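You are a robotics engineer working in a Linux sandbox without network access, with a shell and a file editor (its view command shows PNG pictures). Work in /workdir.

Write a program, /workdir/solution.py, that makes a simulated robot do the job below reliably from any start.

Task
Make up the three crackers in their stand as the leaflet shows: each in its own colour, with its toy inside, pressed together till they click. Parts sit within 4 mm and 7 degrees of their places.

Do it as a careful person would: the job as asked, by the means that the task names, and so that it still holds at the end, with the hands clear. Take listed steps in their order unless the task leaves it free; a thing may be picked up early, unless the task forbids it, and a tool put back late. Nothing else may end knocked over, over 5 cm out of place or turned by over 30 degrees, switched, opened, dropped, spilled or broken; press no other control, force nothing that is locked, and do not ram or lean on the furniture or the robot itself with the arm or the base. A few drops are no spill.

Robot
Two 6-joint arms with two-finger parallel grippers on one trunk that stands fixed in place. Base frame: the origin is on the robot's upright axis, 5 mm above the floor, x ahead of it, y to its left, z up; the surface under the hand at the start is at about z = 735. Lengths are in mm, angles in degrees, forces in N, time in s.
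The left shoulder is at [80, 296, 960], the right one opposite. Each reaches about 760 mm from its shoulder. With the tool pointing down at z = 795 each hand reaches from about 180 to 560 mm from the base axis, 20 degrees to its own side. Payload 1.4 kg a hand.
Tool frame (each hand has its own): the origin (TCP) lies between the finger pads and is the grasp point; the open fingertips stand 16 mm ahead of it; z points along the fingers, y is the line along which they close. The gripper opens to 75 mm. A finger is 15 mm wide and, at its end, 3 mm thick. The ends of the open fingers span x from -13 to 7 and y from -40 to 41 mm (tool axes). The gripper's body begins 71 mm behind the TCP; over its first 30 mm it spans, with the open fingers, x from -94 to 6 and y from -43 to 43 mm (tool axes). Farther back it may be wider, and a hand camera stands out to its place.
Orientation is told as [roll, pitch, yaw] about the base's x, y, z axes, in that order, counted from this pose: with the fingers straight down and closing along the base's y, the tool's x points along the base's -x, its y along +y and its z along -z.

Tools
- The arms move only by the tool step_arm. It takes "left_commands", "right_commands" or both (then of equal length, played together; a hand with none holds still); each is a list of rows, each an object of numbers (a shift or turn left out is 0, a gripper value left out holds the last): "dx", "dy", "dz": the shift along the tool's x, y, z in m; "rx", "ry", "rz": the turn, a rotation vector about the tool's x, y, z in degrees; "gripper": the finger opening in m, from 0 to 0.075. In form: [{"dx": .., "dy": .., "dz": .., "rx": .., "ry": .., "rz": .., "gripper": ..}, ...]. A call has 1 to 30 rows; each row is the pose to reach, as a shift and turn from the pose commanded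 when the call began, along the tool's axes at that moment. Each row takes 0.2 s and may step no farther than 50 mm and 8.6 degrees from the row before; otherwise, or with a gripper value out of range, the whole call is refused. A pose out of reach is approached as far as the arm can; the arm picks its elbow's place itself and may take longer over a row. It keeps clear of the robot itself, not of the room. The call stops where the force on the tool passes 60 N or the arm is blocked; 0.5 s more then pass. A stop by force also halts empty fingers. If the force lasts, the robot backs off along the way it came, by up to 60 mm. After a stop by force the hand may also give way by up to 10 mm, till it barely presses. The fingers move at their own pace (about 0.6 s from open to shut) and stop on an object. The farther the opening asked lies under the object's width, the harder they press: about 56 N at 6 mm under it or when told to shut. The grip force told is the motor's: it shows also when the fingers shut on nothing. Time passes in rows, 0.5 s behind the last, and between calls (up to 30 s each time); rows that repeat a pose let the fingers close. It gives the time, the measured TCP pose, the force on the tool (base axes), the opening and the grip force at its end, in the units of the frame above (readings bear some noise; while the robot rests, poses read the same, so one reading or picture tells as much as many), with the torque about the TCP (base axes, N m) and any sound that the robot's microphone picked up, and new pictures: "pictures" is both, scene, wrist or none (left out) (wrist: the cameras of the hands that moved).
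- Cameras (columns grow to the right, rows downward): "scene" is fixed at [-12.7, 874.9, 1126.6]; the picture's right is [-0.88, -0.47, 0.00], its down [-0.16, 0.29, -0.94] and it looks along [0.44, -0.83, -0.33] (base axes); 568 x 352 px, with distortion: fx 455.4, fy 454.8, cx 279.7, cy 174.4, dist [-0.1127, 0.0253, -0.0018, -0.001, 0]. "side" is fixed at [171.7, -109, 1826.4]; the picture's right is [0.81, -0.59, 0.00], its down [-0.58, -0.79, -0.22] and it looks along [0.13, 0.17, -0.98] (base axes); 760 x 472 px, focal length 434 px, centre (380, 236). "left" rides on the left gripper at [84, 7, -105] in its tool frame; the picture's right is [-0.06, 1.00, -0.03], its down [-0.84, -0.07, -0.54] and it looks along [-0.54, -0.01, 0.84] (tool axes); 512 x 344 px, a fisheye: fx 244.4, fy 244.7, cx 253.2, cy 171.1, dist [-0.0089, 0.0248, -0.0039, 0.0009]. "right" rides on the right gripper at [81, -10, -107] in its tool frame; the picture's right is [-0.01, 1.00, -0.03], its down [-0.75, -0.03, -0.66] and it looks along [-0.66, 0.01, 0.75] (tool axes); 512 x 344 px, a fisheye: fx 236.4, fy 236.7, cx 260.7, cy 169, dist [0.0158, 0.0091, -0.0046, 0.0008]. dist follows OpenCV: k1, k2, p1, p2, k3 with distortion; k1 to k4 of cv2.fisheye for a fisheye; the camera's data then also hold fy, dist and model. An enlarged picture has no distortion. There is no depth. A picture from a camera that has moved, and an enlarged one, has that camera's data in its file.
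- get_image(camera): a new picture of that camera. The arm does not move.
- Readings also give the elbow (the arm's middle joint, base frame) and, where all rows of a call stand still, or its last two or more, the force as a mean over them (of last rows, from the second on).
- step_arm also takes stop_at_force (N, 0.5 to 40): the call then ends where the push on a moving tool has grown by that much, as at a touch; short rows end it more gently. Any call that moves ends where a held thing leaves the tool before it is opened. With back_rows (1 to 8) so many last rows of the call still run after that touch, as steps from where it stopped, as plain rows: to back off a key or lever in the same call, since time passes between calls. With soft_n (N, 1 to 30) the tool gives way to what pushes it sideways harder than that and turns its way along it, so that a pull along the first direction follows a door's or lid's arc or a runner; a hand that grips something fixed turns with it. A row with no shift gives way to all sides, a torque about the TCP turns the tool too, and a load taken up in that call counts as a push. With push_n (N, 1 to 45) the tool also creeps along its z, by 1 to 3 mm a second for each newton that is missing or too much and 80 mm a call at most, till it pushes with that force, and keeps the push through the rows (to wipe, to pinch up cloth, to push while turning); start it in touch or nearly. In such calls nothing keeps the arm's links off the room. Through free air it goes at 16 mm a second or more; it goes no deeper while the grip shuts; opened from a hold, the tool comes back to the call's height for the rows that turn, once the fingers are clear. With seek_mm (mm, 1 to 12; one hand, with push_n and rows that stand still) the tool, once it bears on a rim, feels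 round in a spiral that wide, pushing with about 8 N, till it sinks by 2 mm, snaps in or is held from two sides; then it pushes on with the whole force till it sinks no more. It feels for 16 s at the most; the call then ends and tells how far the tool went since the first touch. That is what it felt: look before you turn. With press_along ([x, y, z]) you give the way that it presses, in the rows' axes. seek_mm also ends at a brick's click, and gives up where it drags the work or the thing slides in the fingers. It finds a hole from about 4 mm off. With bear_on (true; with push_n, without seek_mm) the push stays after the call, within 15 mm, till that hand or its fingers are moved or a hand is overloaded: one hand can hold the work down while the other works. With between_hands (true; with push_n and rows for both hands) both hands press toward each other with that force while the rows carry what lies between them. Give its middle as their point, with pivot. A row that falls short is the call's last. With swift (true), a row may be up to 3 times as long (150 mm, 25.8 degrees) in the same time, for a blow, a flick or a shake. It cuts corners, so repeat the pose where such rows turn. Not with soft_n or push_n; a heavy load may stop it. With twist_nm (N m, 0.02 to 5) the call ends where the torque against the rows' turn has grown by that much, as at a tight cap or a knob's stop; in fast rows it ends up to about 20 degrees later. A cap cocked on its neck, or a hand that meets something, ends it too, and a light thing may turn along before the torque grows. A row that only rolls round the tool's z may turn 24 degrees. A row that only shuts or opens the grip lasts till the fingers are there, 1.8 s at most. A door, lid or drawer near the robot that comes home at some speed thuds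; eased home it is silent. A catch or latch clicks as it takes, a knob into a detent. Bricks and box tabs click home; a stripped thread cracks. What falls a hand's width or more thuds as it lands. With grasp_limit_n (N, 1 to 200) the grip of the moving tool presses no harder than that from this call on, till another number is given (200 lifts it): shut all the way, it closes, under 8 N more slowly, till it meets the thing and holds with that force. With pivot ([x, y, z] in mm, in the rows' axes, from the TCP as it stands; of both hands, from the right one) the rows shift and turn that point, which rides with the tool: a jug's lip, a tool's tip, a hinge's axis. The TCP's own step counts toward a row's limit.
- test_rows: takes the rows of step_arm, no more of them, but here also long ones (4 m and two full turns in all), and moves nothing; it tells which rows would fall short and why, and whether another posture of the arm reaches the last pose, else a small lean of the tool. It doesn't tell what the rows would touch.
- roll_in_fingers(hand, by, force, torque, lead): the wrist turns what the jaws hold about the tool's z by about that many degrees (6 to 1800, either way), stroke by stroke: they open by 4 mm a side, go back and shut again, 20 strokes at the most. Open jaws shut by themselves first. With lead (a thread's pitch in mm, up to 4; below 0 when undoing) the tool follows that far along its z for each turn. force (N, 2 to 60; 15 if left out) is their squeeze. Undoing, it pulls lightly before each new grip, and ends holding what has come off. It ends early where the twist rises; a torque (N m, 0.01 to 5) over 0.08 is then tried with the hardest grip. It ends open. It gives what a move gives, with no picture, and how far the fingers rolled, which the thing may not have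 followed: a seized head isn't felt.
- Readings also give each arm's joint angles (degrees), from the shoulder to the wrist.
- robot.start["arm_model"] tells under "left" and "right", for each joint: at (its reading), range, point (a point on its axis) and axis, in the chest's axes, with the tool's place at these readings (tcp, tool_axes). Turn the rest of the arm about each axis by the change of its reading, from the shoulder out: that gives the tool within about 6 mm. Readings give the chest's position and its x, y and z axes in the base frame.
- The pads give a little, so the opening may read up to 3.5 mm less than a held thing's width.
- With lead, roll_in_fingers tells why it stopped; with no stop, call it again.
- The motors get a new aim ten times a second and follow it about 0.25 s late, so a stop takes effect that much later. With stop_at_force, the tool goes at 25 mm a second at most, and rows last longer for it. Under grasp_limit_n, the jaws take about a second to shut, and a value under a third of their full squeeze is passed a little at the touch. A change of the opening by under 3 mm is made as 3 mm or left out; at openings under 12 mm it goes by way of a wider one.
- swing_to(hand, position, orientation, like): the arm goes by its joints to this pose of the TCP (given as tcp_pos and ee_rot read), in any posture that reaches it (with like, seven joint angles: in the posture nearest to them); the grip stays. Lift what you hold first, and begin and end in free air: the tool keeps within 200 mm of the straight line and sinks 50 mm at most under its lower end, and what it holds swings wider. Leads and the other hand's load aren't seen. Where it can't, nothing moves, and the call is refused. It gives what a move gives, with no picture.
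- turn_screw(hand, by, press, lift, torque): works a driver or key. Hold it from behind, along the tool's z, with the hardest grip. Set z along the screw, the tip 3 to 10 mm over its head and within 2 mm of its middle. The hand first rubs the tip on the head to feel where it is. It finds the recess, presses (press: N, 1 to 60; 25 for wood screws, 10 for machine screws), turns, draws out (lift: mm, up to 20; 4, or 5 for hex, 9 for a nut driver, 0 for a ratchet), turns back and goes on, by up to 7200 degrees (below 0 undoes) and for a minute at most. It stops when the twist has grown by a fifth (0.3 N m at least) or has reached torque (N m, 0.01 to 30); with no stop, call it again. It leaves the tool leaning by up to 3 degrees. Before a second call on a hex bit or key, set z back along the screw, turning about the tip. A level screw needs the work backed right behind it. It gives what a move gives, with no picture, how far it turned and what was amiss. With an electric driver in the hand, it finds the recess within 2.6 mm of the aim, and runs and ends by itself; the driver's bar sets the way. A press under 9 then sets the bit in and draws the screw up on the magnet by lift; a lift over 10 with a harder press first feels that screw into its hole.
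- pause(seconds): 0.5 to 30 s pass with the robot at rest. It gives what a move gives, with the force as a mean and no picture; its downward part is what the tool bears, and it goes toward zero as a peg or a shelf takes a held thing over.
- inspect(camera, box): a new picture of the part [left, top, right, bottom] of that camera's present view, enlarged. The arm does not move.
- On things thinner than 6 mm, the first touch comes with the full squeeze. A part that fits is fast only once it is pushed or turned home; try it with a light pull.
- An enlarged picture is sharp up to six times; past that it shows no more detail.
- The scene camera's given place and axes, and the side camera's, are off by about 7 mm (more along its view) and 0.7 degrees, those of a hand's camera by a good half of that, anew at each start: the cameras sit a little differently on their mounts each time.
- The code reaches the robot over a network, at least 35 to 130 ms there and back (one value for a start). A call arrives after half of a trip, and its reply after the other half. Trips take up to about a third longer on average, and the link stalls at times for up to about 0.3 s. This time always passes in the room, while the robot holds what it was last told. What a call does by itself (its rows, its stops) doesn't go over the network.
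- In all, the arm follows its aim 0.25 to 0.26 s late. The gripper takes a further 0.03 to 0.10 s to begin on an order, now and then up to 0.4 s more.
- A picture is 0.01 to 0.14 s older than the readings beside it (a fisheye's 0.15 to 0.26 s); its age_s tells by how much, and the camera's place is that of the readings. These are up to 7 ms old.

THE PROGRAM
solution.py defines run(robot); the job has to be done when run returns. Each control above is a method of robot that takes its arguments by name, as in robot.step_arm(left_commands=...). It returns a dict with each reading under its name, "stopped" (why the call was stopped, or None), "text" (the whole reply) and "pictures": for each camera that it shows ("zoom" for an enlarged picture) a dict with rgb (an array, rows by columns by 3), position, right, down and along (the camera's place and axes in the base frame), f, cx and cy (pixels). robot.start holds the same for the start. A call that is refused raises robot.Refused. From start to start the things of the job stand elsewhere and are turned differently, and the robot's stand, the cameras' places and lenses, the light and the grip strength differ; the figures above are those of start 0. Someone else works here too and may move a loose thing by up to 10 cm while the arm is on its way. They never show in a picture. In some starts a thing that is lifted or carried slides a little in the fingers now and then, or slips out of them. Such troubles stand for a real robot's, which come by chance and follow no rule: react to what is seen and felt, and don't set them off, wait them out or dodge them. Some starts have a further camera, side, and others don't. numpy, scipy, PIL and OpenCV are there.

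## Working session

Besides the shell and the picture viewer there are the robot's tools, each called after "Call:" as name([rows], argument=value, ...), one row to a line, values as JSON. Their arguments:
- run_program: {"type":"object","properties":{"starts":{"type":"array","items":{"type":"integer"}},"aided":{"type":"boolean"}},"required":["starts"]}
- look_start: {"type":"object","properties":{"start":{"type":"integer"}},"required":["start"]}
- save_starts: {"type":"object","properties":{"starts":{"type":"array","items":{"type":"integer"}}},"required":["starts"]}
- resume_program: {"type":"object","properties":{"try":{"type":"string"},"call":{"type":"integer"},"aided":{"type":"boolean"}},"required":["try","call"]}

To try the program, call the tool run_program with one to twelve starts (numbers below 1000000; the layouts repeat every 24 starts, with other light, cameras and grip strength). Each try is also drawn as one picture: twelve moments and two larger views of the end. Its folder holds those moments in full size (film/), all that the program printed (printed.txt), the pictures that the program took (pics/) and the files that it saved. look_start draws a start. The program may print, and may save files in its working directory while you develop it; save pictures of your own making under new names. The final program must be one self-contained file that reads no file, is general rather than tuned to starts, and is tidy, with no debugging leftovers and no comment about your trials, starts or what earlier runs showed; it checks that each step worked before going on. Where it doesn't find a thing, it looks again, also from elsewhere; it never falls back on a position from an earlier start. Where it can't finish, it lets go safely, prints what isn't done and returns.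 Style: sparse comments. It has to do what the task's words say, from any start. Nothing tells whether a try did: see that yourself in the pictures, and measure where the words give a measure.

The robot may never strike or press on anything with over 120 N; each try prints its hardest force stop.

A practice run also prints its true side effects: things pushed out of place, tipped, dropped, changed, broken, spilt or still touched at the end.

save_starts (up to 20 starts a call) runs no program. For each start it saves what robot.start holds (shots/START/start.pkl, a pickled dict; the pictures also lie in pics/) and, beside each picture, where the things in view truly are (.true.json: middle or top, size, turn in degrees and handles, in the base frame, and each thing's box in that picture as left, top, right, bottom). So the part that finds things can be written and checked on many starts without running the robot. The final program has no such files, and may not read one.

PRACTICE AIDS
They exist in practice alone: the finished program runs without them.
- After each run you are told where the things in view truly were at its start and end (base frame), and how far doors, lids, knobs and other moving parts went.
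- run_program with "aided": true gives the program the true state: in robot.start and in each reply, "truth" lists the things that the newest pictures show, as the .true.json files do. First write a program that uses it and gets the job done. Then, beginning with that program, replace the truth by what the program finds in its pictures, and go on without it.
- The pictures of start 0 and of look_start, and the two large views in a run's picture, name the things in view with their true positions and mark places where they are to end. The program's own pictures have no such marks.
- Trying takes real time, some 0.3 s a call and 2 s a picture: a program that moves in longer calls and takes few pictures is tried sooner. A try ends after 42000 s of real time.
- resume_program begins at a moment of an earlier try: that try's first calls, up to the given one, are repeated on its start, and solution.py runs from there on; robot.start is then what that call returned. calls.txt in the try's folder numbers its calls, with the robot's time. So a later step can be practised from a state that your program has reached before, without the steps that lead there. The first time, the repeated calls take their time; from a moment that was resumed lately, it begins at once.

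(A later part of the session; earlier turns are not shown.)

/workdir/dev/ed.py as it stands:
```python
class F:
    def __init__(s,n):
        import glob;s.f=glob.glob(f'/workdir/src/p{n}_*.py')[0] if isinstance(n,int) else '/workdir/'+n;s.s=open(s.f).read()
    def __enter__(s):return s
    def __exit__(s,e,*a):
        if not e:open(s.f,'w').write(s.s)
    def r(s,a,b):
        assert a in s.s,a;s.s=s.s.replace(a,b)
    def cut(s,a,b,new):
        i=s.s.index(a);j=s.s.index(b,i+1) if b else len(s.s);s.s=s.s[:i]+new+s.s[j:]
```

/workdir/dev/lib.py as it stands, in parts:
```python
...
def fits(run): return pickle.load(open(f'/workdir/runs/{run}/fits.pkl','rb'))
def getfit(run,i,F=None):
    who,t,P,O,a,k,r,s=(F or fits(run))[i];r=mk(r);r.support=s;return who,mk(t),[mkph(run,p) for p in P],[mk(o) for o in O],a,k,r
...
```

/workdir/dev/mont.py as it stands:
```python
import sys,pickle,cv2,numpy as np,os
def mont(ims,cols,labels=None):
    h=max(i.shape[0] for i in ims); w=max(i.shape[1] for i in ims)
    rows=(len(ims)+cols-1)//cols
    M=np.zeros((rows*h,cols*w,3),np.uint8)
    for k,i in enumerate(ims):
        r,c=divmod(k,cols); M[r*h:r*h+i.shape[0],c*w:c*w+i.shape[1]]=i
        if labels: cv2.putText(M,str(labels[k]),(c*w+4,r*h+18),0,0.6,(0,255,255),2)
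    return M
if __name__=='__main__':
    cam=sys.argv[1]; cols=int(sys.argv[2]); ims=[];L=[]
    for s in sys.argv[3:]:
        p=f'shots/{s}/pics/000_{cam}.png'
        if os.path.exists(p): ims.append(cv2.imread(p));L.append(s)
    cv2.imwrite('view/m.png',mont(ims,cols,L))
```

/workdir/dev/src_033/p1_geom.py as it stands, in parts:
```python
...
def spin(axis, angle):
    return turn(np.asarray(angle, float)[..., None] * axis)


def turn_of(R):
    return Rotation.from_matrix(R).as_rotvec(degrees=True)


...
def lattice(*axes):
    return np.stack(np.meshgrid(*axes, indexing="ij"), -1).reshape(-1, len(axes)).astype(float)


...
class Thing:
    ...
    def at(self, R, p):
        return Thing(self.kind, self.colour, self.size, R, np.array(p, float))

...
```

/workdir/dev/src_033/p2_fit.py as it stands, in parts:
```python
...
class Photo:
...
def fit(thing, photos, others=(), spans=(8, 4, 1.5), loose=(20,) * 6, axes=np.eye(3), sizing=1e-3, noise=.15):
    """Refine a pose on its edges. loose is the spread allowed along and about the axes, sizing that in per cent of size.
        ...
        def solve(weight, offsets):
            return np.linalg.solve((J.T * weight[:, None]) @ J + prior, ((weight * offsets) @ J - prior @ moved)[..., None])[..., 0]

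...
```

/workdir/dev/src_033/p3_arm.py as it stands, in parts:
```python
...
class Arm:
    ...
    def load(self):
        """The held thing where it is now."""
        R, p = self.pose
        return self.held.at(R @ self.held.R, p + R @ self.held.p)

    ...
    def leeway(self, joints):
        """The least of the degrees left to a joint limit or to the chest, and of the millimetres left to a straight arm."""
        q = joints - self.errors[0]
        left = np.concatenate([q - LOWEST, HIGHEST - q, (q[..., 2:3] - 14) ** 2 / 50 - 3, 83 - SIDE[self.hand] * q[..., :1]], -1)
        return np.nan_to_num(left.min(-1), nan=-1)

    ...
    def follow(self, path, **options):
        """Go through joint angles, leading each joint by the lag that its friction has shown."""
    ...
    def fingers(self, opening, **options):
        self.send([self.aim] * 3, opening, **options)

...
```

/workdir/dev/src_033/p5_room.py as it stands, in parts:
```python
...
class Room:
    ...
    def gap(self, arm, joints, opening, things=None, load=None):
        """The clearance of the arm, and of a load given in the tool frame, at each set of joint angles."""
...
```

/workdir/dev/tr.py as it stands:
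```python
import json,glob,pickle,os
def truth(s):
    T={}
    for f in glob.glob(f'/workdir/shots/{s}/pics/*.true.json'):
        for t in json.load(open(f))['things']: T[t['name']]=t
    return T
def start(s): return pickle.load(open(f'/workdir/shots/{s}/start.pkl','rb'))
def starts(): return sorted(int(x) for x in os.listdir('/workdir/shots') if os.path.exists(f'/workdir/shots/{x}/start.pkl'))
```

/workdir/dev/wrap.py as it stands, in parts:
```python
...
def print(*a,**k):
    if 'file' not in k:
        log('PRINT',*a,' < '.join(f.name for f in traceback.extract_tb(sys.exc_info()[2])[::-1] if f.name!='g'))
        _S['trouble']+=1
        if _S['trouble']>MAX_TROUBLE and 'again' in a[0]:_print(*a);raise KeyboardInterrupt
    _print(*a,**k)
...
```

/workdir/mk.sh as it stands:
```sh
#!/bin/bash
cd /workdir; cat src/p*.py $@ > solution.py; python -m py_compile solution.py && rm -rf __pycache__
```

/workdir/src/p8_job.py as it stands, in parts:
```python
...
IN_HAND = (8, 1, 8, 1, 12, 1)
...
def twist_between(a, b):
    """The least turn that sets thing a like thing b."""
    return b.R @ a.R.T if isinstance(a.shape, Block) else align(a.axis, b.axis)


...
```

```bash
cd /workdir && grep -h "feel" runs/033_start*/log.txt runs/032_start*/log.txt | awk '{print $5,$6}' | sed 's/ n1//' | sort | uniq -c; grep -n "toadstool" runs/033_start129/log.txt | cut -c1-200 | head -70
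```

```text
    194 bell
    149 blue crown
    149 blue foot
    227 blue tube
    199 die
    144 green crown
    185 green foot
    208 green tube
    148 red crown
    154 red foot
    186 red tube
    177 toadstool
14:[81 152s]    fit#12 judge toadstool n2 s0.45 d[ 2.  -0.2 -4.2] a4.3 tilt131.8
15:[81 152s]    fit#13 judge toadstool n2 s0.93 d[ 1.3 -0.5 -1.1] a0.1 tilt179.9
16:[81 152s]    fit#14 judge toadstool n2 s0.19 d[ 3.1  1.9 -2.7] a6.1 tilt71.1
17:[81 152s]    fit#15 judge toadstool n2 s0.22 d[-1.9 -3.3  7.8] a14.0 tilt14.0
18:[82 158s] THINGS stand [445.  68. 764.] t0 m0.63 | red tube [437. 351. 777.] t90 m0.86 | green tube [464. 235. 776.] t90 m0.76 | red foot [369. 233. 787.] t0 m0.70 | red crown [ 362. -181.  776.] t
202:[304 489s] == GRASP toadstool right cost 23.2 final False lean 40 open 34
203:[307 506s]    fit#150 locate toadstool n1 s0.79 d[ 0.6 -0.2 -2.9] a0.2 tilt179.8
204:[307 506s]    fit#151 locate toadstool n1 s0.79 d[ 1.1  0.4 -3.2] a0.9 tilt179.1
206:[317 518s]    fit#152 feel toadstool n1 s0.73 d[ 5.4  6.4 -3.3] a1.6 tilt178.4
208:[321 532s]    fit#153 feel toadstool n1 s0.51 d[ 0.3  0.1 -0.5] a1.1 tilt97.4
209:[321 532s]    fit#154 feel toadstool n1 s0.46 d[2.2 5.3 2.5] a2.7 tilt118.9
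210:[321 532s]    fit#155 feel toadstool n1 s0.50 d[-0.7 -4.1 -5. ] a5.6 tilt81.8
211:[321 532s]    fit#156 feel toadstool n1 s0.43 d[4.1 9.4 6.3] a2.1 tilt143.3
212:[321 532s]    fit#157 feel toadstool n1 s0.53 d[-2.6 -8.4 -4.4] a1.2 tilt52.4
213:[321 532s]    fit#158 feel toadstool n1 s0.50 d[0.4 0.1 6.9] a2.8 tilt99.0
214:[321 532s]    fit#159 feel toadstool n1 s0.52 d[2.6 6.1 8.7] a7.9 tilt124.1
215:[321 532s]    fit#160 feel toadstool n1 s0.51 d[-0.5 -3.8  2. ] a0.2 tilt76.1
216:[321 532s]    fit#161 feel toadstool n1 s0.58 d[ 4.3 13.4  9.5] a5.0 tilt136.2
225:[326 539s]    fit#162 feel toadstool n1 s0.52 d[-0.5 -1.6  1.5] a1.1 tilt100.9
226:[326 539s]    fit#163 feel toadstool n1 s0.39 d[-0.  -0.3  9.4] a10.9 tilt111.1
227:[326 539s]    fit#164 feel toadstool n1 s0.44 d[-0.1 -3.6 -5.7] a2.9 tilt84.9
228:[326 539s]    fit#165 feel toadstool n1 s0.27 d[1.  1.9 4.4] a0.6 tilt146.4
229:[326 539s]    fit#166 feel toadstool n1 s0.57 d[ -0.4  -1.4 -13.9] a4.0 tilt61.1
239:[396 660s]    fit#171 judge toadstool n2 s0.98 d[ 0.4 -0.5 -3.5] a1.2 tilt76.6
240:[396 660s]    fit#172 judge toadstool n2 s0.98 d[ 0.3 -0.5 -2.2] a6.5 tilt76.5
241:[396 660s]    fit#173 judge toadstool n2 s0.40 d[ 3.5 -0.2 -1.9] a14.2 tilt139.1
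242:[396 660s]    fit#174 judge toadstool n2 s0.41 d[ 2.4  1.9 -1.5] a7.8 tilt7.8
243:[397 665s] THINGS stand [445.  68. 764.] t0 m0.00 | red tube [437. 351. 777.] t90 m0.87 | green tube [464. 235. 777.] t90 m0.74 | red crown [ 362. -181.  776.] t92 m0.61 | blue tube [325. 155. 776
288:[447 748s] == GRASP toadstool right cost 29.6 final False lean 13 open 45
289:[450 769s]    fit#206 locate toadstool n1 s0.99 d[-4.1 -3.6  1.8] a1.6 tilt78.0
291:[459 780s]    fit#207 feel toadstool n1 s0.95 d[-1.4  1.4 -2.2] a2.9 tilt80.7
293:[462 785s]    fit#208 feel toadstool n1 s0.99 d[-0.  -0.1  0. ] a0.9 tilt75.5
296:[469 798s] == GRASP toadstool right cost 7.0 final True lean 16 open 45
297:[472 807s]    fit#209 locate toadstool n1 s0.98 d[-2.5  4.6 -1.1] a2.6 tilt75.7
299:[480 817s]    fit#210 feel toadstool n1 s0.96 d[-0.5  0.6 -0.9] a1.1 tilt75.9
300:[487 836s]    fit#211 feel toadstool n1 s0.88 d[-0.3 -0.8 -0.1] a0.6 tilt0.6
301:[487 836s]    fit#212 locate toadstool n1 s0.90 d[-0.1  0.1 -0. ] a0.5 tilt1.0
303:[487 836s]    fit#214 locate toadstool n1 s1.00 d[0.5 0.4 1. ] a0.7 tilt1.1
306:[493 841s]    fit#216 feel toadstool n1 s0.93 d[0.4 1.3 0.2] a0.3 tilt0.2
307:[493 841s]    fit#217 locate toadstool n1 s0.93 d[-0.  0. -0.] a0.1 tilt0.3
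309:[493 841s]    fit#219 locate toadstool n1 s0.94 d[-0.6 -0.3  2.2] a0.6 tilt0.8
312:[497 844s]    fit#221 feel toadstool n1 s0.91 d[-0.  -0.2  0. ] a1.0 tilt1.1
313:[497 844s]    fit#222 locate toadstool n1 s0.91 d[0.  0.1 0. ] a0.1 tilt1.2
315:[497 844s]    fit#224 locate toadstool n1 s0.95 d[-0.7  0.1  2.2] a0.8 tilt0.7
319:[501 846s]    fit#226 feel toadstool n1 s0.91 d[ 0.5  0.8 -0.1] a0.5 tilt0.8
320:[501 846s]    fit#227 locate toadstool n1 s0.92 d[-0.  -0.1  0. ] a0.1 tilt0.8
322:[501 846s]    fit#229 locate toadstool n1 s0.97 d[-0.5 -0.6  2.4] a0.5 tilt0.8
325:[506 851s]    fit#231 locate toadstool n1 s0.93 d[-0.7  0.1  1.2] a0.8 tilt0.8
327:[506 851s]    fit#233 locate toadstool n1 s0.99 d[0.5 0.1 1.8] a0.7 tilt0.7
330:[506 851s]   CHECK toadstool True clicked False TRUE [0.  2.  0.2] tilt 0 base [462.0, -27.0, 794.0] 0
343:[529 913s]    fit#242 locate toadstool n1 s0.96 d[ 1.5 -1.1 -0.6] a0.4 tilt0.5
345:[529 913s]    fit#244 locate toadstool n1 s0.98 d[-1.2  0.6 -2.2] a0.1 tilt0.3
```

```bash
cd /workdir/dev && cat > /tmp/t.py <<'E'
from lib import *
import re
for run in sorted(glob.glob('/workdir/runs/03[23]_*')):
    run=os.path.basename(run);F=fits(run)
    last=None
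    for i,f in enumerate(F):
        if f[0]=='feel':
            pid=f[2][0]['id']
            if pid!=last and f[7]<.68:
                who,t,P,O,a,k,r=getfit(run,i,F)
                out=[]
                for loose in (8,3,8,6,12,6),(8,4,8,12,12,12):
                    x=fit(t,P,O,a[0],loose,a[2]);out.append(f'{x.support:.2f} d{(x.p-t.p)@a[2]} r{turn_of(twist_between(t,x))@a[2]}')
                print(run,i,t,f'{r.support:.2f}',*out,sep=' | ')
            last=pid
E
PYTHONPATH=. python /tmp/t.py 2>&1 | cut -c1-220 | head -80
```

```text
Traceback (most recent call last):
  File "/tmp/t.py", line 1, in <module>
    from lib import *
  File "/workdir/dev/lib.py", line 3, in <module>
    for _f in sorted(glob.glob('/workdir/src/p*.py')): exec(compile(open(_f).read(),_f,'exec'))
                                                       ~~~~^^^^^^^^^^^^^^^^^^^^^^^^^^^^^^^^^^^^
  File "/workdir/src/p1_geom.py", line 8, in <module>
    import cv2
ModuleNotFoundError: No module named 'cv2'
```

```bash
cd /workdir/dev && echo $PYTHONPATH; PYTHONPATH=.:$PYTHONPATH python /tmp/t.py 2>&1 | cut -c1-220 | head -80
```

```text
032_start210 | 433 | blue crown | 0.64 | 0.64 d[-0.24  0.04  0.24] r[ 0.02  0.37 -0.03] | 0.64 d[-0.24  0.03  0.25] r[ 0.02  0.37 -0.03]
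032_start216 | 598 | red crown | 0.65 | 0.67 d[ 0.58  0.73 -1.  ] r[ 0.64 -0.56 -0.78] | 0.66 d[ 0.52  0.67 -0.89] r[ 0.62 -0.63 -0.75]
032_start218 | 536 | blue crown | 0.67 | 0.69 d[-0.13  0.14  0.25] r[ 0.18  0.69 -0.32] | 0.68 d[-0.21  0.08  0.31] r[ 0.09  0.61 -0.17]
032_start218 | 589 | green crown | 0.64 | 0.65 d[-0.93  0.31  1.83] r[ 0.12  0.4  -0.2 ] | 0.63 d[-0.95  0.32  1.83] r[ 0.14  0.27 -0.22]
032_start218 | 612 | red crown | 0.63 | 0.63 d[-0.22  0.15  0.39] r[ 0.12  0.79 -0.21] | 0.63 d[-0.19  0.13  0.35] r[ 0.11  0.85 -0.2 ]
032_start219 | 300 | red tube | 0.68 | 0.69 d[-1.54 -0.17  1.22] r[-0.06  1.5   0.21] | 0.69 d[-1.53 -0.17  1.21] r[-0.06  1.5   0.21]
032_start219 | 312 | red tube | 0.65 | 0.64 d[-0.12 -0.15  0.77] r[-0.04  0.93  0.15] | 0.65 d[-0.11 -0.15  0.76] r[-0.04  0.93  0.15]
032_start219 | 324 | red tube | 0.65 | 0.72 d[-0.13 -0.01  0.61] r[-0.01  0.76  0.  ] | 0.65 d[-0.13 -0.01  0.61] r[-0.01  0.77  0.  ]
032_start219 | 329 | red tube | 0.65 | 0.67 d[-0.04 -0.06  0.56] r[-0.03  0.81  0.08] | 0.65 d[-0.02 -0.06  0.56] r[-0.03  0.76  0.09]
032_start219 | 334 | red tube | 0.67 | 0.67 d[-0.09 -0.1   0.55] r[-0.02  0.56  0.06] | 0.67 d[-0.15 -0.1   0.59] r[-0.02  0.63  0.06]
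032_start219 | 354 | red tube | 0.66 | 0.67 d[-0.11 -0.07  0.57] r[-0.02  0.71  0.06] | 0.67 d[-0.11 -0.07  0.57] r[-0.02  0.71  0.07]
032_start219 | 359 | red tube | 0.66 | 0.68 d[-0.13 -0.05  0.56] r[-0.02  0.65  0.08] | 0.68 d[-0.13 -0.05  0.55] r[-0.02  0.65  0.08]
032_start220 | 507 | green crown | 0.65 | 0.64 d[-0.    0.01 -0.29] r[ 0.   -0.44  0.02] | 0.64 d[-0.    0.01 -0.29] r[ 0.   -0.44  0.02]
032_start220 | 512 | green crown | 0.63 | 0.62 d[-0.26  0.08 -0.01] r[ 0.   -0.88  0.04] | 0.63 d[-0.24  0.06 -0.02] r[ 0.   -0.86  0.05]
032_start91 | 214 | green tube | 0.67 | 0.67 d[ 0.9   0.29 -0.67] r[-0.17  0.75  0.18] | 0.66 d[ 0.89  0.27 -0.64] r[-0.18  0.78  0.2 ]
032_start91 | 219 | green tube | 0.67 | 0.67 d[-0.33  0.07  0.39] r[-0.02  0.8   0.  ] | 0.67 d[-0.33  0.07  0.4 ] r[-0.03  0.81  0.01]
032_start91 | 245 | blue tube | 0.65 | 0.68 d[ 0.04 -0.21  0.11] r[0.   0.09 0.  ] | 0.70 d[ 0.01 -0.21  0.15] r[-0.01  0.11  0.02]
032_start91 | 259 | blue tube | 0.64 | 0.66 d[-1.37  0.15  1.17] r[ 0.1  -0.15 -0.12] | 0.70 d[-0.41  0.42  0.61] r[-0.09  0.82  0.12]
032_start91 | 264 | blue tube | 0.65 | 0.65 d[-0.39 -0.08  0.07] r[ 0.01 -0.62 -0.02] | 0.74 d[ 0.85  0.18 -0.47] r[-0.25  0.98  0.3 ]
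032_start91 | 274 | blue tube | 0.68 | 0.68 d[-0.22 -0.07  0.15] r[-0.02  0.07  0.02] | 0.70 d[-0.19 -0.07  0.16] r[-0.02  0.16  0.03]
032_start92 | 189 | green tube | 0.64 | 0.71 d[-1.    0.05  1.77] r[-0.45 -0.48  0.53] | 0.62 d[-0.23  0.06  2.89] r[-0.44 -0.14  0.51]
033_start121 | 220 | green tube | 0.68 | 0.66 d[ 0.04 -0.33  0.35] r[-0.01  0.75  0.11] | 0.67 d[ 0.11 -0.35  0.28] r[-0.01  0.85  0.11]
033_start122 | 389 | blue tube | 0.66 | 0.66 d[-0.19  0.09  0.02] r[ 0.09  0.43 -0.04] | 0.66 d[-0.18  0.09  0.01] r[ 0.09  0.43 -0.04]
033_start122 | 481 | red crown | 0.67 | 0.68 d[-0.47  0.14  0.22] r[ 0.04 -0.98 -0.11] | 0.67 d[-0.48  0.13  0.21] r[ 0.06 -1.02 -0.14]
033_start126 | 284 | green tube | 0.66 | 0.66 d[-0.81  0.11  3.16] r[-0.05  0.96  0.23] | 0.66 d[-0.81  0.11  3.15] r[-0.04  0.96  0.23]
033_start126 | 289 | green tube | 0.64 | 0.70 d[ 0.5   0.04 -2.  ] r[ 0.08  1.04 -0.44] | 0.65 d[-0.13 -0.05  0.55] r[-0.02  0.87  0.1 ]
033_start128 | 331 | green tube | 0.66 | 0.66 d[-0.17  0.04  0.21] r[ 0.06  0.5  -0.07] | 0.66 d[-0.18  0.07  0.22] r[ 0.07  0.51 -0.09]
033_start128 | 428 | blue crown | 0.68 | 0.68 d[-0.19  0.02  0.28] r[ 0.01 -0.33 -0.01] | 0.68 d[-0.22  0.03  0.29] r[-0.   -0.39  0.01]
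033_start128 | 480 | green crown | 0.67 | 0.71 d[-0.24 -0.02  0.57] r[ 0.19 -0.22 -0.33] | 0.70 d[-0.24 -0.02  0.55] r[ 0.19 -0.22 -0.33]
033_start129 | 153 | toadstool | 0.51 | 0.98 d[ 1.57  0.45 -2.85] r[ 9.4   1.03 -7.52] | 0.99 d[ 1.81  0.37 -3.24] r[ 9.83  1.32 -7.86]
033_start129 | 162 | toadstool | 0.52 | 0.60 d[ 0.45  0.57 -0.71] r[5.37 0.18 0.13] | 0.58 d[ 1.32  0.38 -2.13] r[ 6.54 -0.29  0.16]
033_start129 | 329 | red tube | 0.65 | 0.89 d[-2.02 -1.01  2.27] r[ 0.52 -0.93 -3.41] | 0.88 d[-2.   -1.01  2.25] r[ 0.52 -0.91 -3.39]
033_start133 | 368 | blue crown | 0.66 | 0.66 d[-0.01  0.08  0.07] r[ 0.02  0.22 -0.1 ] | 0.66 d[-0.01  0.06  0.08] r[ 0.01  0.24 -0.07]
033_start133 | 378 | blue crown | 0.68 | 0.64 d[-0.15 -0.07  0.06] r[-0.02  0.08  0.12] | 0.67 d[-0.02 -0.13 -0.05] r[-0.05  0.17  0.25]
033_start133 | 396 | green crown | 0.67 | 0.68 d[-0.15 -0.17  0.73] r[-0.06  0.12  0.3 ] | 0.68 d[-0.16 -0.16  0.75] r[-0.06  0.12  0.31]
033_start133 | 406 | green crown | 0.67 | 0.64 d[-0.63  0.39 -1.14] r[ 0.19 -1.94 -0.83] | 0.64 d[-0.46  0.12  0.57] r[ 0.07 -0.32 -0.34]
033_start135 | 318 | blue tube | 0.66 | 0.68 d[-1.59 -0.17  1.66] r[ 0.11 -0.6  -0.13] | 0.68 d[-1.6  -0.17  1.66] r[ 0.11 -0.63 -0.14]
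033_start135 | 422 | blue crown | 0.66 | 0.65 d[-0.68  0.24  1.54] r[ 0.11  0.41 -0.19] | 0.65 d[-0.69  0.23  1.57] r[ 0.1   0.39 -0.18]
```

```bash
cd /workdir && cat src/p5*.py && cat dev/mock.py
```

```text
# ---------------------------------------------------------------- what is where

MAT_THICKNESS = 9
PLUG = 9.8
TRUNK = np.array([140, 400, 885])
OTHER_HAND = np.array([(-10, 0, -20, 60), (-44, 0, -80, 75), (30, 0, -120, 30), (92, 0, -120, 40)])


def hand_balls(arm, opening):
    """The hand as balls (x, y, z, radius) in the tool frame, with more margin the farther from the tips."""
    balls = []
    for z in (14.5, 10, 5, 0, -6, -13, -21, -30, -40, -51, -62):
        back, thick = (np.interp(z, FINGER[:, 0], FINGER[:, k]) for k in (1, 2))
        for x in np.linspace(back + thick / 2, 6 - thick / 2, int((6 - back) / max(5, thick)) + 1):
            balls += [(x, side * (opening + thick) / 2, z, thick / 2) for side in (-1, 1)]
    balls += [(x, y, -79, 18) for x, y in lattice(np.linspace(-80, -6, 4), np.linspace(-46, 46, 5))]
    balls += [(-44, 0, z, 36) for z in (-110, -140, -170)] + [(-80, 0, -106, 20)]
    R, p = arm.bracket()
    camera = np.r_[p - 19 * R[:, 2], 26]
    return np.vstack([balls, camera, np.linspace(np.r_[camera[:3], 12], [0, 0, camera[2], 12], 6)])


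def arm_balls(arm, joints):
    _, _, points, axes = chain(arm.hand, joints)
    root, elbow, wrist, knuckle = (points[..., k, :] for k in (1, 2, 3, 4))
    centres = [knuckle, knuckle - 68 * axes[..., 4, :], *np.linspace(wrist, elbow, 6), *np.linspace(elbow, root, 6)[1:]]
    return np.concatenate([np.stack(centres, -2), np.full(joints.shape[:-1] + (len(centres), 1), 50)], -1)


def thing_balls(thing):
    heights = np.linspace(-1, 1, 3) * max(thing.shape.height / 2 - thing.shape.radius / 2, 0)
    return np.c_[thing.world(heights[:, None] * Z), np.full(3, thing.radius * 1.12)]


def placed(balls, R, p):
    centres = balls[:, :3] @ inverse(R) + p[..., None, :]
    return np.concatenate([centres, np.broadcast_to(balls[:, 3:], centres.shape[:-1] + (1,))], -1)


def find_leaflets(points, floor):
    """The slanting leaflets, each as the planes (normals, offsets) that enclose it."""
    rng, leaflets, points = np.random.default_rng(0), [], points[(points[:, 2] > floor + 20) & (points[:, 2] < floor + 270)]
    while len(points) > 25 and len(leaflets) < 2:
        a, b = points[rng.integers(len(points), size=(2, 3000))]
        fronts = unit(np.cross(b - a, Z))
        normals = -np.sign(fronts[:, :1]) * fronts * .866 + Z / 2
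        near = abs(points @ normals.T - (normals * a).sum(1)) < 2
        near &= (norm(points[:, None] - a) < 400) & (abs(fronts[:, 0]) > .5)
        k = (np.where(points[:, 2] > floor + 75, 1, .3) @ near).argmax()
        if (points[near[:, k], 2] > floor + 75).sum() < 7:
            break
        along, front = unit(np.cross(Z, normals[k])), normals[k] @ a[k]
        low, high = np.percentile(points[near[:, k]] @ along, [1.5, 98.5])
        leaflets.append((np.array([normals[k], along, -along, Z]),
                         np.array([front + 1, max(high + 22, low + 400), -min(low - 22, high - 400), floor + 268])))
        points = points[(points @ leaflets[-1][0].T - leaflets[-1][1]).max(1) > 10]
    return leaflets


class Room:
    """The things found so far and everything else that the arms must keep off."""

    def __init__(self, arms):
        self.arms, self.things, self.leaflets, self.clutter = arms, {}, [], None
        self.floor, self.mat, self.size, self.rng = 750., None, 1., np.random.default_rng(0)
        self.mishaps, self.detours = dict.fromkeys(PARTS, 0), dict.fromkeys(PARTS, 0)

    def add(self, thing):
        self.things[thing.key] = thing
        return thing

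    def others(self, thing):
        return [t for t in self.things.values() if t.key != thing.key]

    def ground(self, points):
        """The height of the mat or the table under points."""
        if self.mat is None:
            return np.full(points.shape[:-1], self.floor)
        return self.floor - MAT_THICKNESS * np.clip(self.off_mat(points) / 4 - .5, 0, 1)

    def bed(self, thing, points):
        """The height at which the thing would come to rest at each point."""
        height = self.ground(points)
        for other in self.others(thing):
            if other.key == STAND or (thing.kind, other.kind) == ("toy", "foot") and other.axis[2] > .98:
                over = (abs(other.local(points * [1, 1, 0] + other.p * Z)) < [other.shape.extent(X), other.shape.radius, 9]).all(-1)
                height = np.where(over, other.p[2] + other.height / 2, height)
        return height

    def off_mat(self, points):
        R, middle, half = self.mat
        return (abs((points[..., :2] - middle) @ R) - half).max(-1)

    def nearness(self, points):
        """1 on the mat and less away from it, where other work lies about."""
        return 1. if self.mat is None else 1 / (1 + (np.maximum(self.off_mat(points), 0) / 220) ** 2)

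    def clearance(self, arm, balls, things=None, ground=True):
        """The least gap between each set of balls and the room."""
        points, radii = balls[..., :3], balls[..., 3]
        gaps = box_distance(points, TRUNK) - 30
        if ground:
            gaps = np.minimum(gaps, points[..., 2] - self.ground(points))
        for normals, offsets in self.leaflets:
            gaps = np.minimum(gaps, (points @ normals.T - offsets).max(-1))
        other = self.arms[arm is self.arms[0]]
        for ball in np.vstack([arm_balls(other, other.joints), placed(OTHER_HAND, *other.pose)]):
            gaps = np.minimum(gaps, norm(points - ball[:3]) - ball[3])
        for thing in self.things.values() if things is None else things:
            near = norm(points - thing.p) < thing.reach + radii + 30
            gaps[near] = np.minimum(gaps[near], thing.bulk(points[near]))
        if self.clutter is not None:
            low = points[..., 2] - radii < self.floor + 100
            gaps[low] = np.minimum(gaps[low], self.clutter.query(points[low], distance_upper_bound=60)[0])
        return (gaps - radii).min(-1)

    def gap(self, arm, joints, opening, things=None, load=None):
        """The clearance of the arm, and of a load given in the tool frame, at each set of joint angles."""
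        hand = placed(np.vstack([hand_balls(arm, opening)] + ([thing_balls(load)] if load else [])), *arm.forward(joints))
        forearm, upper_arm = np.split(arm_balls(arm, joints), [8], -2)
        gaps = self.clearance(arm, np.concatenate([hand, forearm], -2), things)
        for ball in np.moveaxis(upper_arm, -2, 0)[1:, ..., None, :]:
            gaps = np.minimum(gaps, (norm(hand[..., :3] - ball[..., :3]) - hand[..., 3] - ball[..., 3]).min(-1))
        return gaps

    def viewpoint(self, arm, things, elevation, eyes=(), balls=np.zeros((0, 4)), keep_off=np.zeros((0, 4))):
        """Joint angles for a clear view of the things, at right angles in plan to the views from the other eyes."""
        points = np.vstack([thing.surface[::4] for thing in things])
        middle, others = points.mean(0), [t for t in self.things.values() if all(t.key != thing.key for thing in things)]
        q = self.rng.uniform([-80, -50, 30, -60, -80, -105], [80, 70, 150, 80, 80, 105], (120000, 6))
        q[:, 0] += heading(middle - shoulder(arm.hand))
        R, p = arm.camera(q)
        aside, cost = angle(R @ [0, -.25, 1], middle - p), norm(middle - p) / 130 + norm(q - arm.joints) / 300
        cost += (aside / 25) ** 2 + ((90 - angle(p - middle, Z) - elevation) / 22) ** 2
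        for eye in eyes:
            cost += 2.5 * np.cos(np.radians(heading(p - middle) - heading(eye - middle))) ** 2
        k = np.flatnonzero((aside < 30) & (abs(angle(R @ [0, 1, .25], middle - p) - 90) < 13) & (arm.leeway(q) > 4))
        k = k[np.argsort(cost[k])[:2500]]
        k = k[self.gap(arm, q[k], arm.gap) > 35]
        own = np.concatenate([placed(OTHER_HAND, *arm.forward(q[k])), arm_balls(arm, q[k])], 1)
        k = k[(norm(own[:, :, None, :3] - keep_off[:, :3]) - own[:, :, None, 3] - keep_off[:, 3] > 30).all((1, 2))][:120]
        if not len(k):
            raise Trouble(f"the {arm.hand} hand has no view of the {things[0]}")
        fingers = placed(hand_balls(arm, 75)[:-7], *arm.forward(q[k]))
        hidden = np.array([screened(points, eye, others, np.vstack([balls, own])).mean() for eye, own in zip(p[k], fingers)])
        return q[k[(cost[k] + 7 * hidden).argmin()]]

    def route(self, arm, goal, opening):
        """Joint angles to pass through on a clear way to the goal, with a load neither high up nor far from the mat."""
        rng, ends = self.rng, np.array([arm.joints, goal])
        (R, p), end_gaps = arm.forward(ends), self.gap(arm, ends, opening, load=arm.held)
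        nodes = [arm.solve(R, p + Z * up - unit((p - shoulder(arm.hand)) * [1, 1, 0]) * back)
                 for up, back in ((50, 0), (110, 0), (60, 60), (120, 80), (200, 60), (140, 200), (240, 200))]
        shares = rng.random((120, 1))
        nodes.append(arm.solve(turn(shares * turn_of(R[1] @ R[0].T)) @ R[0], rng.normal(p[0] + shares * (p[1] - p[0]) + 40 * Z, 45)))
        for margin, (spread, count) in itertools.product((25, 15, 8), ((18, 150), (30, 40), (40, 90))):
            q = np.vstack(nodes + [ends[0] + rng.random((count, 1)) * (ends[1] - ends[0]) + rng.normal(0, spread, (count, 6))])
            q = q[arm.leeway(q) > 3]
            q = np.vstack([ends, q[self.gap(arm, q, opening, load=arm.held) > margin]])
            marks = np.c_[arm.forward(q)[1], q * [3, 3, 2, 2, 2, 1]]
            lengths, risk, checked = norm(marks[:, None] - marks) + 40, np.full(len(q), .5), set()
            if arm.held:
                risk += np.maximum(marks[:, 2] - self.floor, 110) / 80 + np.maximum(self.off_mat(marks), -50) / 50
            for attempt in range(400):
                before = dijkstra(lengths * (risk[:, None] + risk), indices=1, return_predecessors=True)[1]
                way = [0]
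                while before[way[-1]] >= 0:
                    way.append(before[way[-1]])
                for a, b in set(zip(way, way[1:])) - checked:
                    path = np.linspace(q[a], q[b], int(lengths[a, b] / 14))
                    away = norm(np.c_[arm.forward(path)[1], path][:, None] - np.c_[p, ends])
                    if (self.gap(arm, path, opening, load=arm.held) < np.minimum((end_gaps - 2 + away / 8).min(1), margin)).any():
                        lengths[a, b] = lengths[b, a] = 0
                        risk[[node for node in (a, b) if node > 1]] *= 1 + attempt / 1200
                        break
                    checked.add((a, b))
                else:
                    if way[-1] == 1:
                        return q[way[1:]]
                    break
        raise Trouble(f"no clear way for the {arm.hand} arm")
import lib
from lib import *
import tr,traceback,collections
from t_plan import wedge
class Mock:
    class Refused(Exception):pass
    def __init__(s,n):
        s.start=tr.start(n);s.d={k:v for k,v in s.start.items() if k!='pictures'};s.d['stopped']=None;s.n=0;s.ph=0;s.t=0
        s.P={h:(Rotation.from_euler('xyz',s.d[h+'_ee_rot'],degrees=True).as_matrix()@DOWN,np.array(s.d[h+'_tcp_pos'])) for h in SIDE}
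    def swing_to(s,**k):return dict(s.d)
    def step_arm(s,**k):
        s.n+=1;h='left' if 'left_commands' in k else 'right';rows=k[h+'_commands'];r=rows[-1];R,p=s.P[h];s.t+=.6+.2*len(rows)
        R,p=s.P[h]=R@turn([r['rx'],r['ry'],r['rz']]),p+R@[r['dx'],r['dy'],r['dz']]*1000;a=joints_for(h,R,p);g=SIDE[h]
        s.d.update({h+'_tcp_pos':p,h+'_ee_rot':Rotation.from_matrix(R@DOWN).as_euler('xyz',degrees=True),h+'_joint angles':[g*a[0],a[1],0,a[2],a[3],90+g*a[4],g*a[5]],'text':''})
        if 'gripper' in r:s.d[h+'_finger_gap']=r['gripper']*1000 or (44 if k.get('grasp_limit_n',0)>SQUEEZE['toy'] else 20)
        return dict(s.d)
    def inspect(s,**k):
        s.ph+=1;return {'pictures':{'zoom':dict(rgb=np.zeros((32,32,3),np.uint8),f=20,cx=16,cy=16,right=X,down=Y,along=Z,position=X)}}
def ffit(t,*a,**k):t=t.at(t.R,t.p);t.support=t.merit=.9;return t
lib.fit=lib.judge=ffit;lib.FRICTION*=.01
def press(s,*a,**k):s.sounds.add('click')
Arm.press=press
def truth(n):
    if n==12:return cached(36)[3]
    return tr.truth(n)
def setup(n):
    if ':' in n:
        run,k=n.split(':');old,_=state(run,int(k));rb=Mock(0);job=Job(rb);job.done=old.done;job.room.__dict__.update({k:v for k,v in vars(old.room).items() if k!='arms'});job.park(*job.arms);return rb,job
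    n=int(n)
    T=truth(n);rb=Mock(n if n!=12 else 0);job=Job(rb);room=job.room;b=T['cracker board']
    room.floor=b['foot_top_z'][1];room.mat=spin(Z,b['yaw'])[:2,:2],np.array(b['centre'][:2]),np.array(b['size'][:2])/2
    room.leaflets=[wedge(T['cracker leaflet'],room.floor)] if 'cracker leaflet' in T else []
    for k in KEYS:
        t=tthings(T,*k)[int(os.environ.get('FLIP',0))*-1];room.add(t);room.size=t.size
    return rb,job
if __name__=='__main__':
  for n in sys.argv[1:]:
    rb,job=setup(n);t0=time.time();out=[]
    G=job.grasp;S=job.sight
    def grasp(p):out.append(f'{p.thing.colour[0]}{p.thing.kind[:2]}{p.cost:.0f}'+'*'*(not p.final));return G(p)
    def sight(a):
        if not job.watcher:out[-1]+='!'
        return S(a)
    H=job.press_home
    def ph(a,t):
        out[-1]+='T'*int(norm((jacobian(a.hand,a.joints,top_of(t))[:,2]*36*57.3/STIFFNESS)[3:])/10);return H(a,t)
    job.grasp=grasp;job.sight=sight;job.press_home=ph
    sg=min(job.room.clearance(a,placed(hand_balls(a,75),*a.forward(np.linspace(u,v,12)))).min() for a in job.arms[:0] for u,v in zip(mirrored(a,SURVEY),mirrored(a,SURVEY)[1:])) if 0 else 0
    RT=job.room.route
    def route(a,g,o):
        try:return RT(a,g,o)
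        except Trouble:
            out.append("NOWAY");del job.room.route;pickle.dump((job.room,a,g,o),open(f"/tmp/noway{n}.pkl","wb"));raise
    job.room.route=route
    try:
        for _ in range(32):
            if len(job.done)<12:job.step();job.park(*job.arms)
    except Exception as e:out.append(traceback.format_exc()[-500:] if not isinstance(e,Trouble) else str(e)+str([f.name for f in traceback.extract_tb(e.__traceback__)][1:]))
    print(n,len(job.done),'cpu %.0f calls %d t %.0f'%(time.time()-t0,rb.n,rb.t),' '.join(out),flush=True)
```

```bash
cd /workdir/dev && cat > /tmp/e.py <<'E'
from ed import F
with F(8) as f:
    f.r('IN_HAND = (8, 1, 8, 1, 12, 1)\n','IN_HAND, ASKEW = (8, 1, 8, 1, 12, 1), (8, 3, 8, 6, 12, 6)\n')
    f.cut('        for slide, tilt in lattice([0, 14]','        if best.support < .3:','''        for slide, tilt in lattice([0, 14], [0, -20, 20, -45, 45]):
            if best.support < (.55 if slide or tilt else .7):
                twist = spin(R[:, 1], tilt)
                trial = load.at(twist @ load.R, p + twist @ (load.p - p) - Z * slide * load.radius / 22)
                trial = fit(trial, [photo], things, (12, 6, 3, 1.5), IN_HAND if slide or tilt else ASKEW, R)
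                best = trial if trial.support > best.support + .1 else best
''')
    f.r('''            if arm.held:
                arm.fingers(min(arm.gap + 20, 75))
                arm.held = None
''','''            if arm.held:
                self.open_low(arm)
''')
    f.r('''    def let_go(self):
''','''    def open_low(self, arm):
        """Open the hand, first going as far down as it can if anything is in it."""
        R, p = arm.pose
        joints = arm.solve(R, p - Z * np.arange(5, 300, 5)[:, None])
        clear = (arm.leeway(joints) > 0) & (self.room.gap(arm, np.nan_to_num(joints), arm.gap + 12, load=arm.held) > 0)
        if arm.gap > 5 and clear[0]:
            arm.follow(joints[np.logical_and.accumulate(clear)])
        arm.fingers(arm.gap + 12)
        arm.held = None

    def let_go(self):
''')
E
PYTHONPATH=.:$PYTHONPATH python /tmp/e.py && (timeout 550 python mock.py 117 119 > /tmp/m1.txt 2>&1 & timeout 550 python mock.py 105 108 > /tmp/m2.txt 2>&1; wait; cat /tmp/m1.txt /tmp/m2.txt)
```

```text
117 12 cpu 162 calls 422 t 831 bfo4 rfo4 gfo4 bto5 rto7 gto9 rtu5 gtu6 btu7 gcr14* gcr6 rcr14* rcr6 bcr14* bcr4
119 12 cpu 195 calls 428 t 850 gtu5* bfo4 gfo4 rfo5 gto4 rto8 bto12 gtu6 btu7 rtu15* rtu6 gcr6 bcr7 rcr19* rcr6
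105 12 cpu 95 calls 381 t 761 rfo4 gfo4 bfo4 gto4 rto8 bto16 btu7 rtu8 gtu10 bcr5T gcr5 rcr9
108 12 cpu 228 calls 408 t 824 gfo4 bfo4 rfo4 gto4 bto4 rto23* rto8 gtu8 btu8 rtu33 gcr4 rcr7 bcr12* bcr5
```

```bash
cd /workdir && cp -r src dev/src_034 && ./mk.sh && python -m pyflakes solution.py 2>&1 | head; wc solution.py; df -h /workdir | tail -1
```

```text
python3.13: No module named pyflakes
  2104  13542 109513 solution.py
/dev/vda        252G   24G   58G  30% /
```

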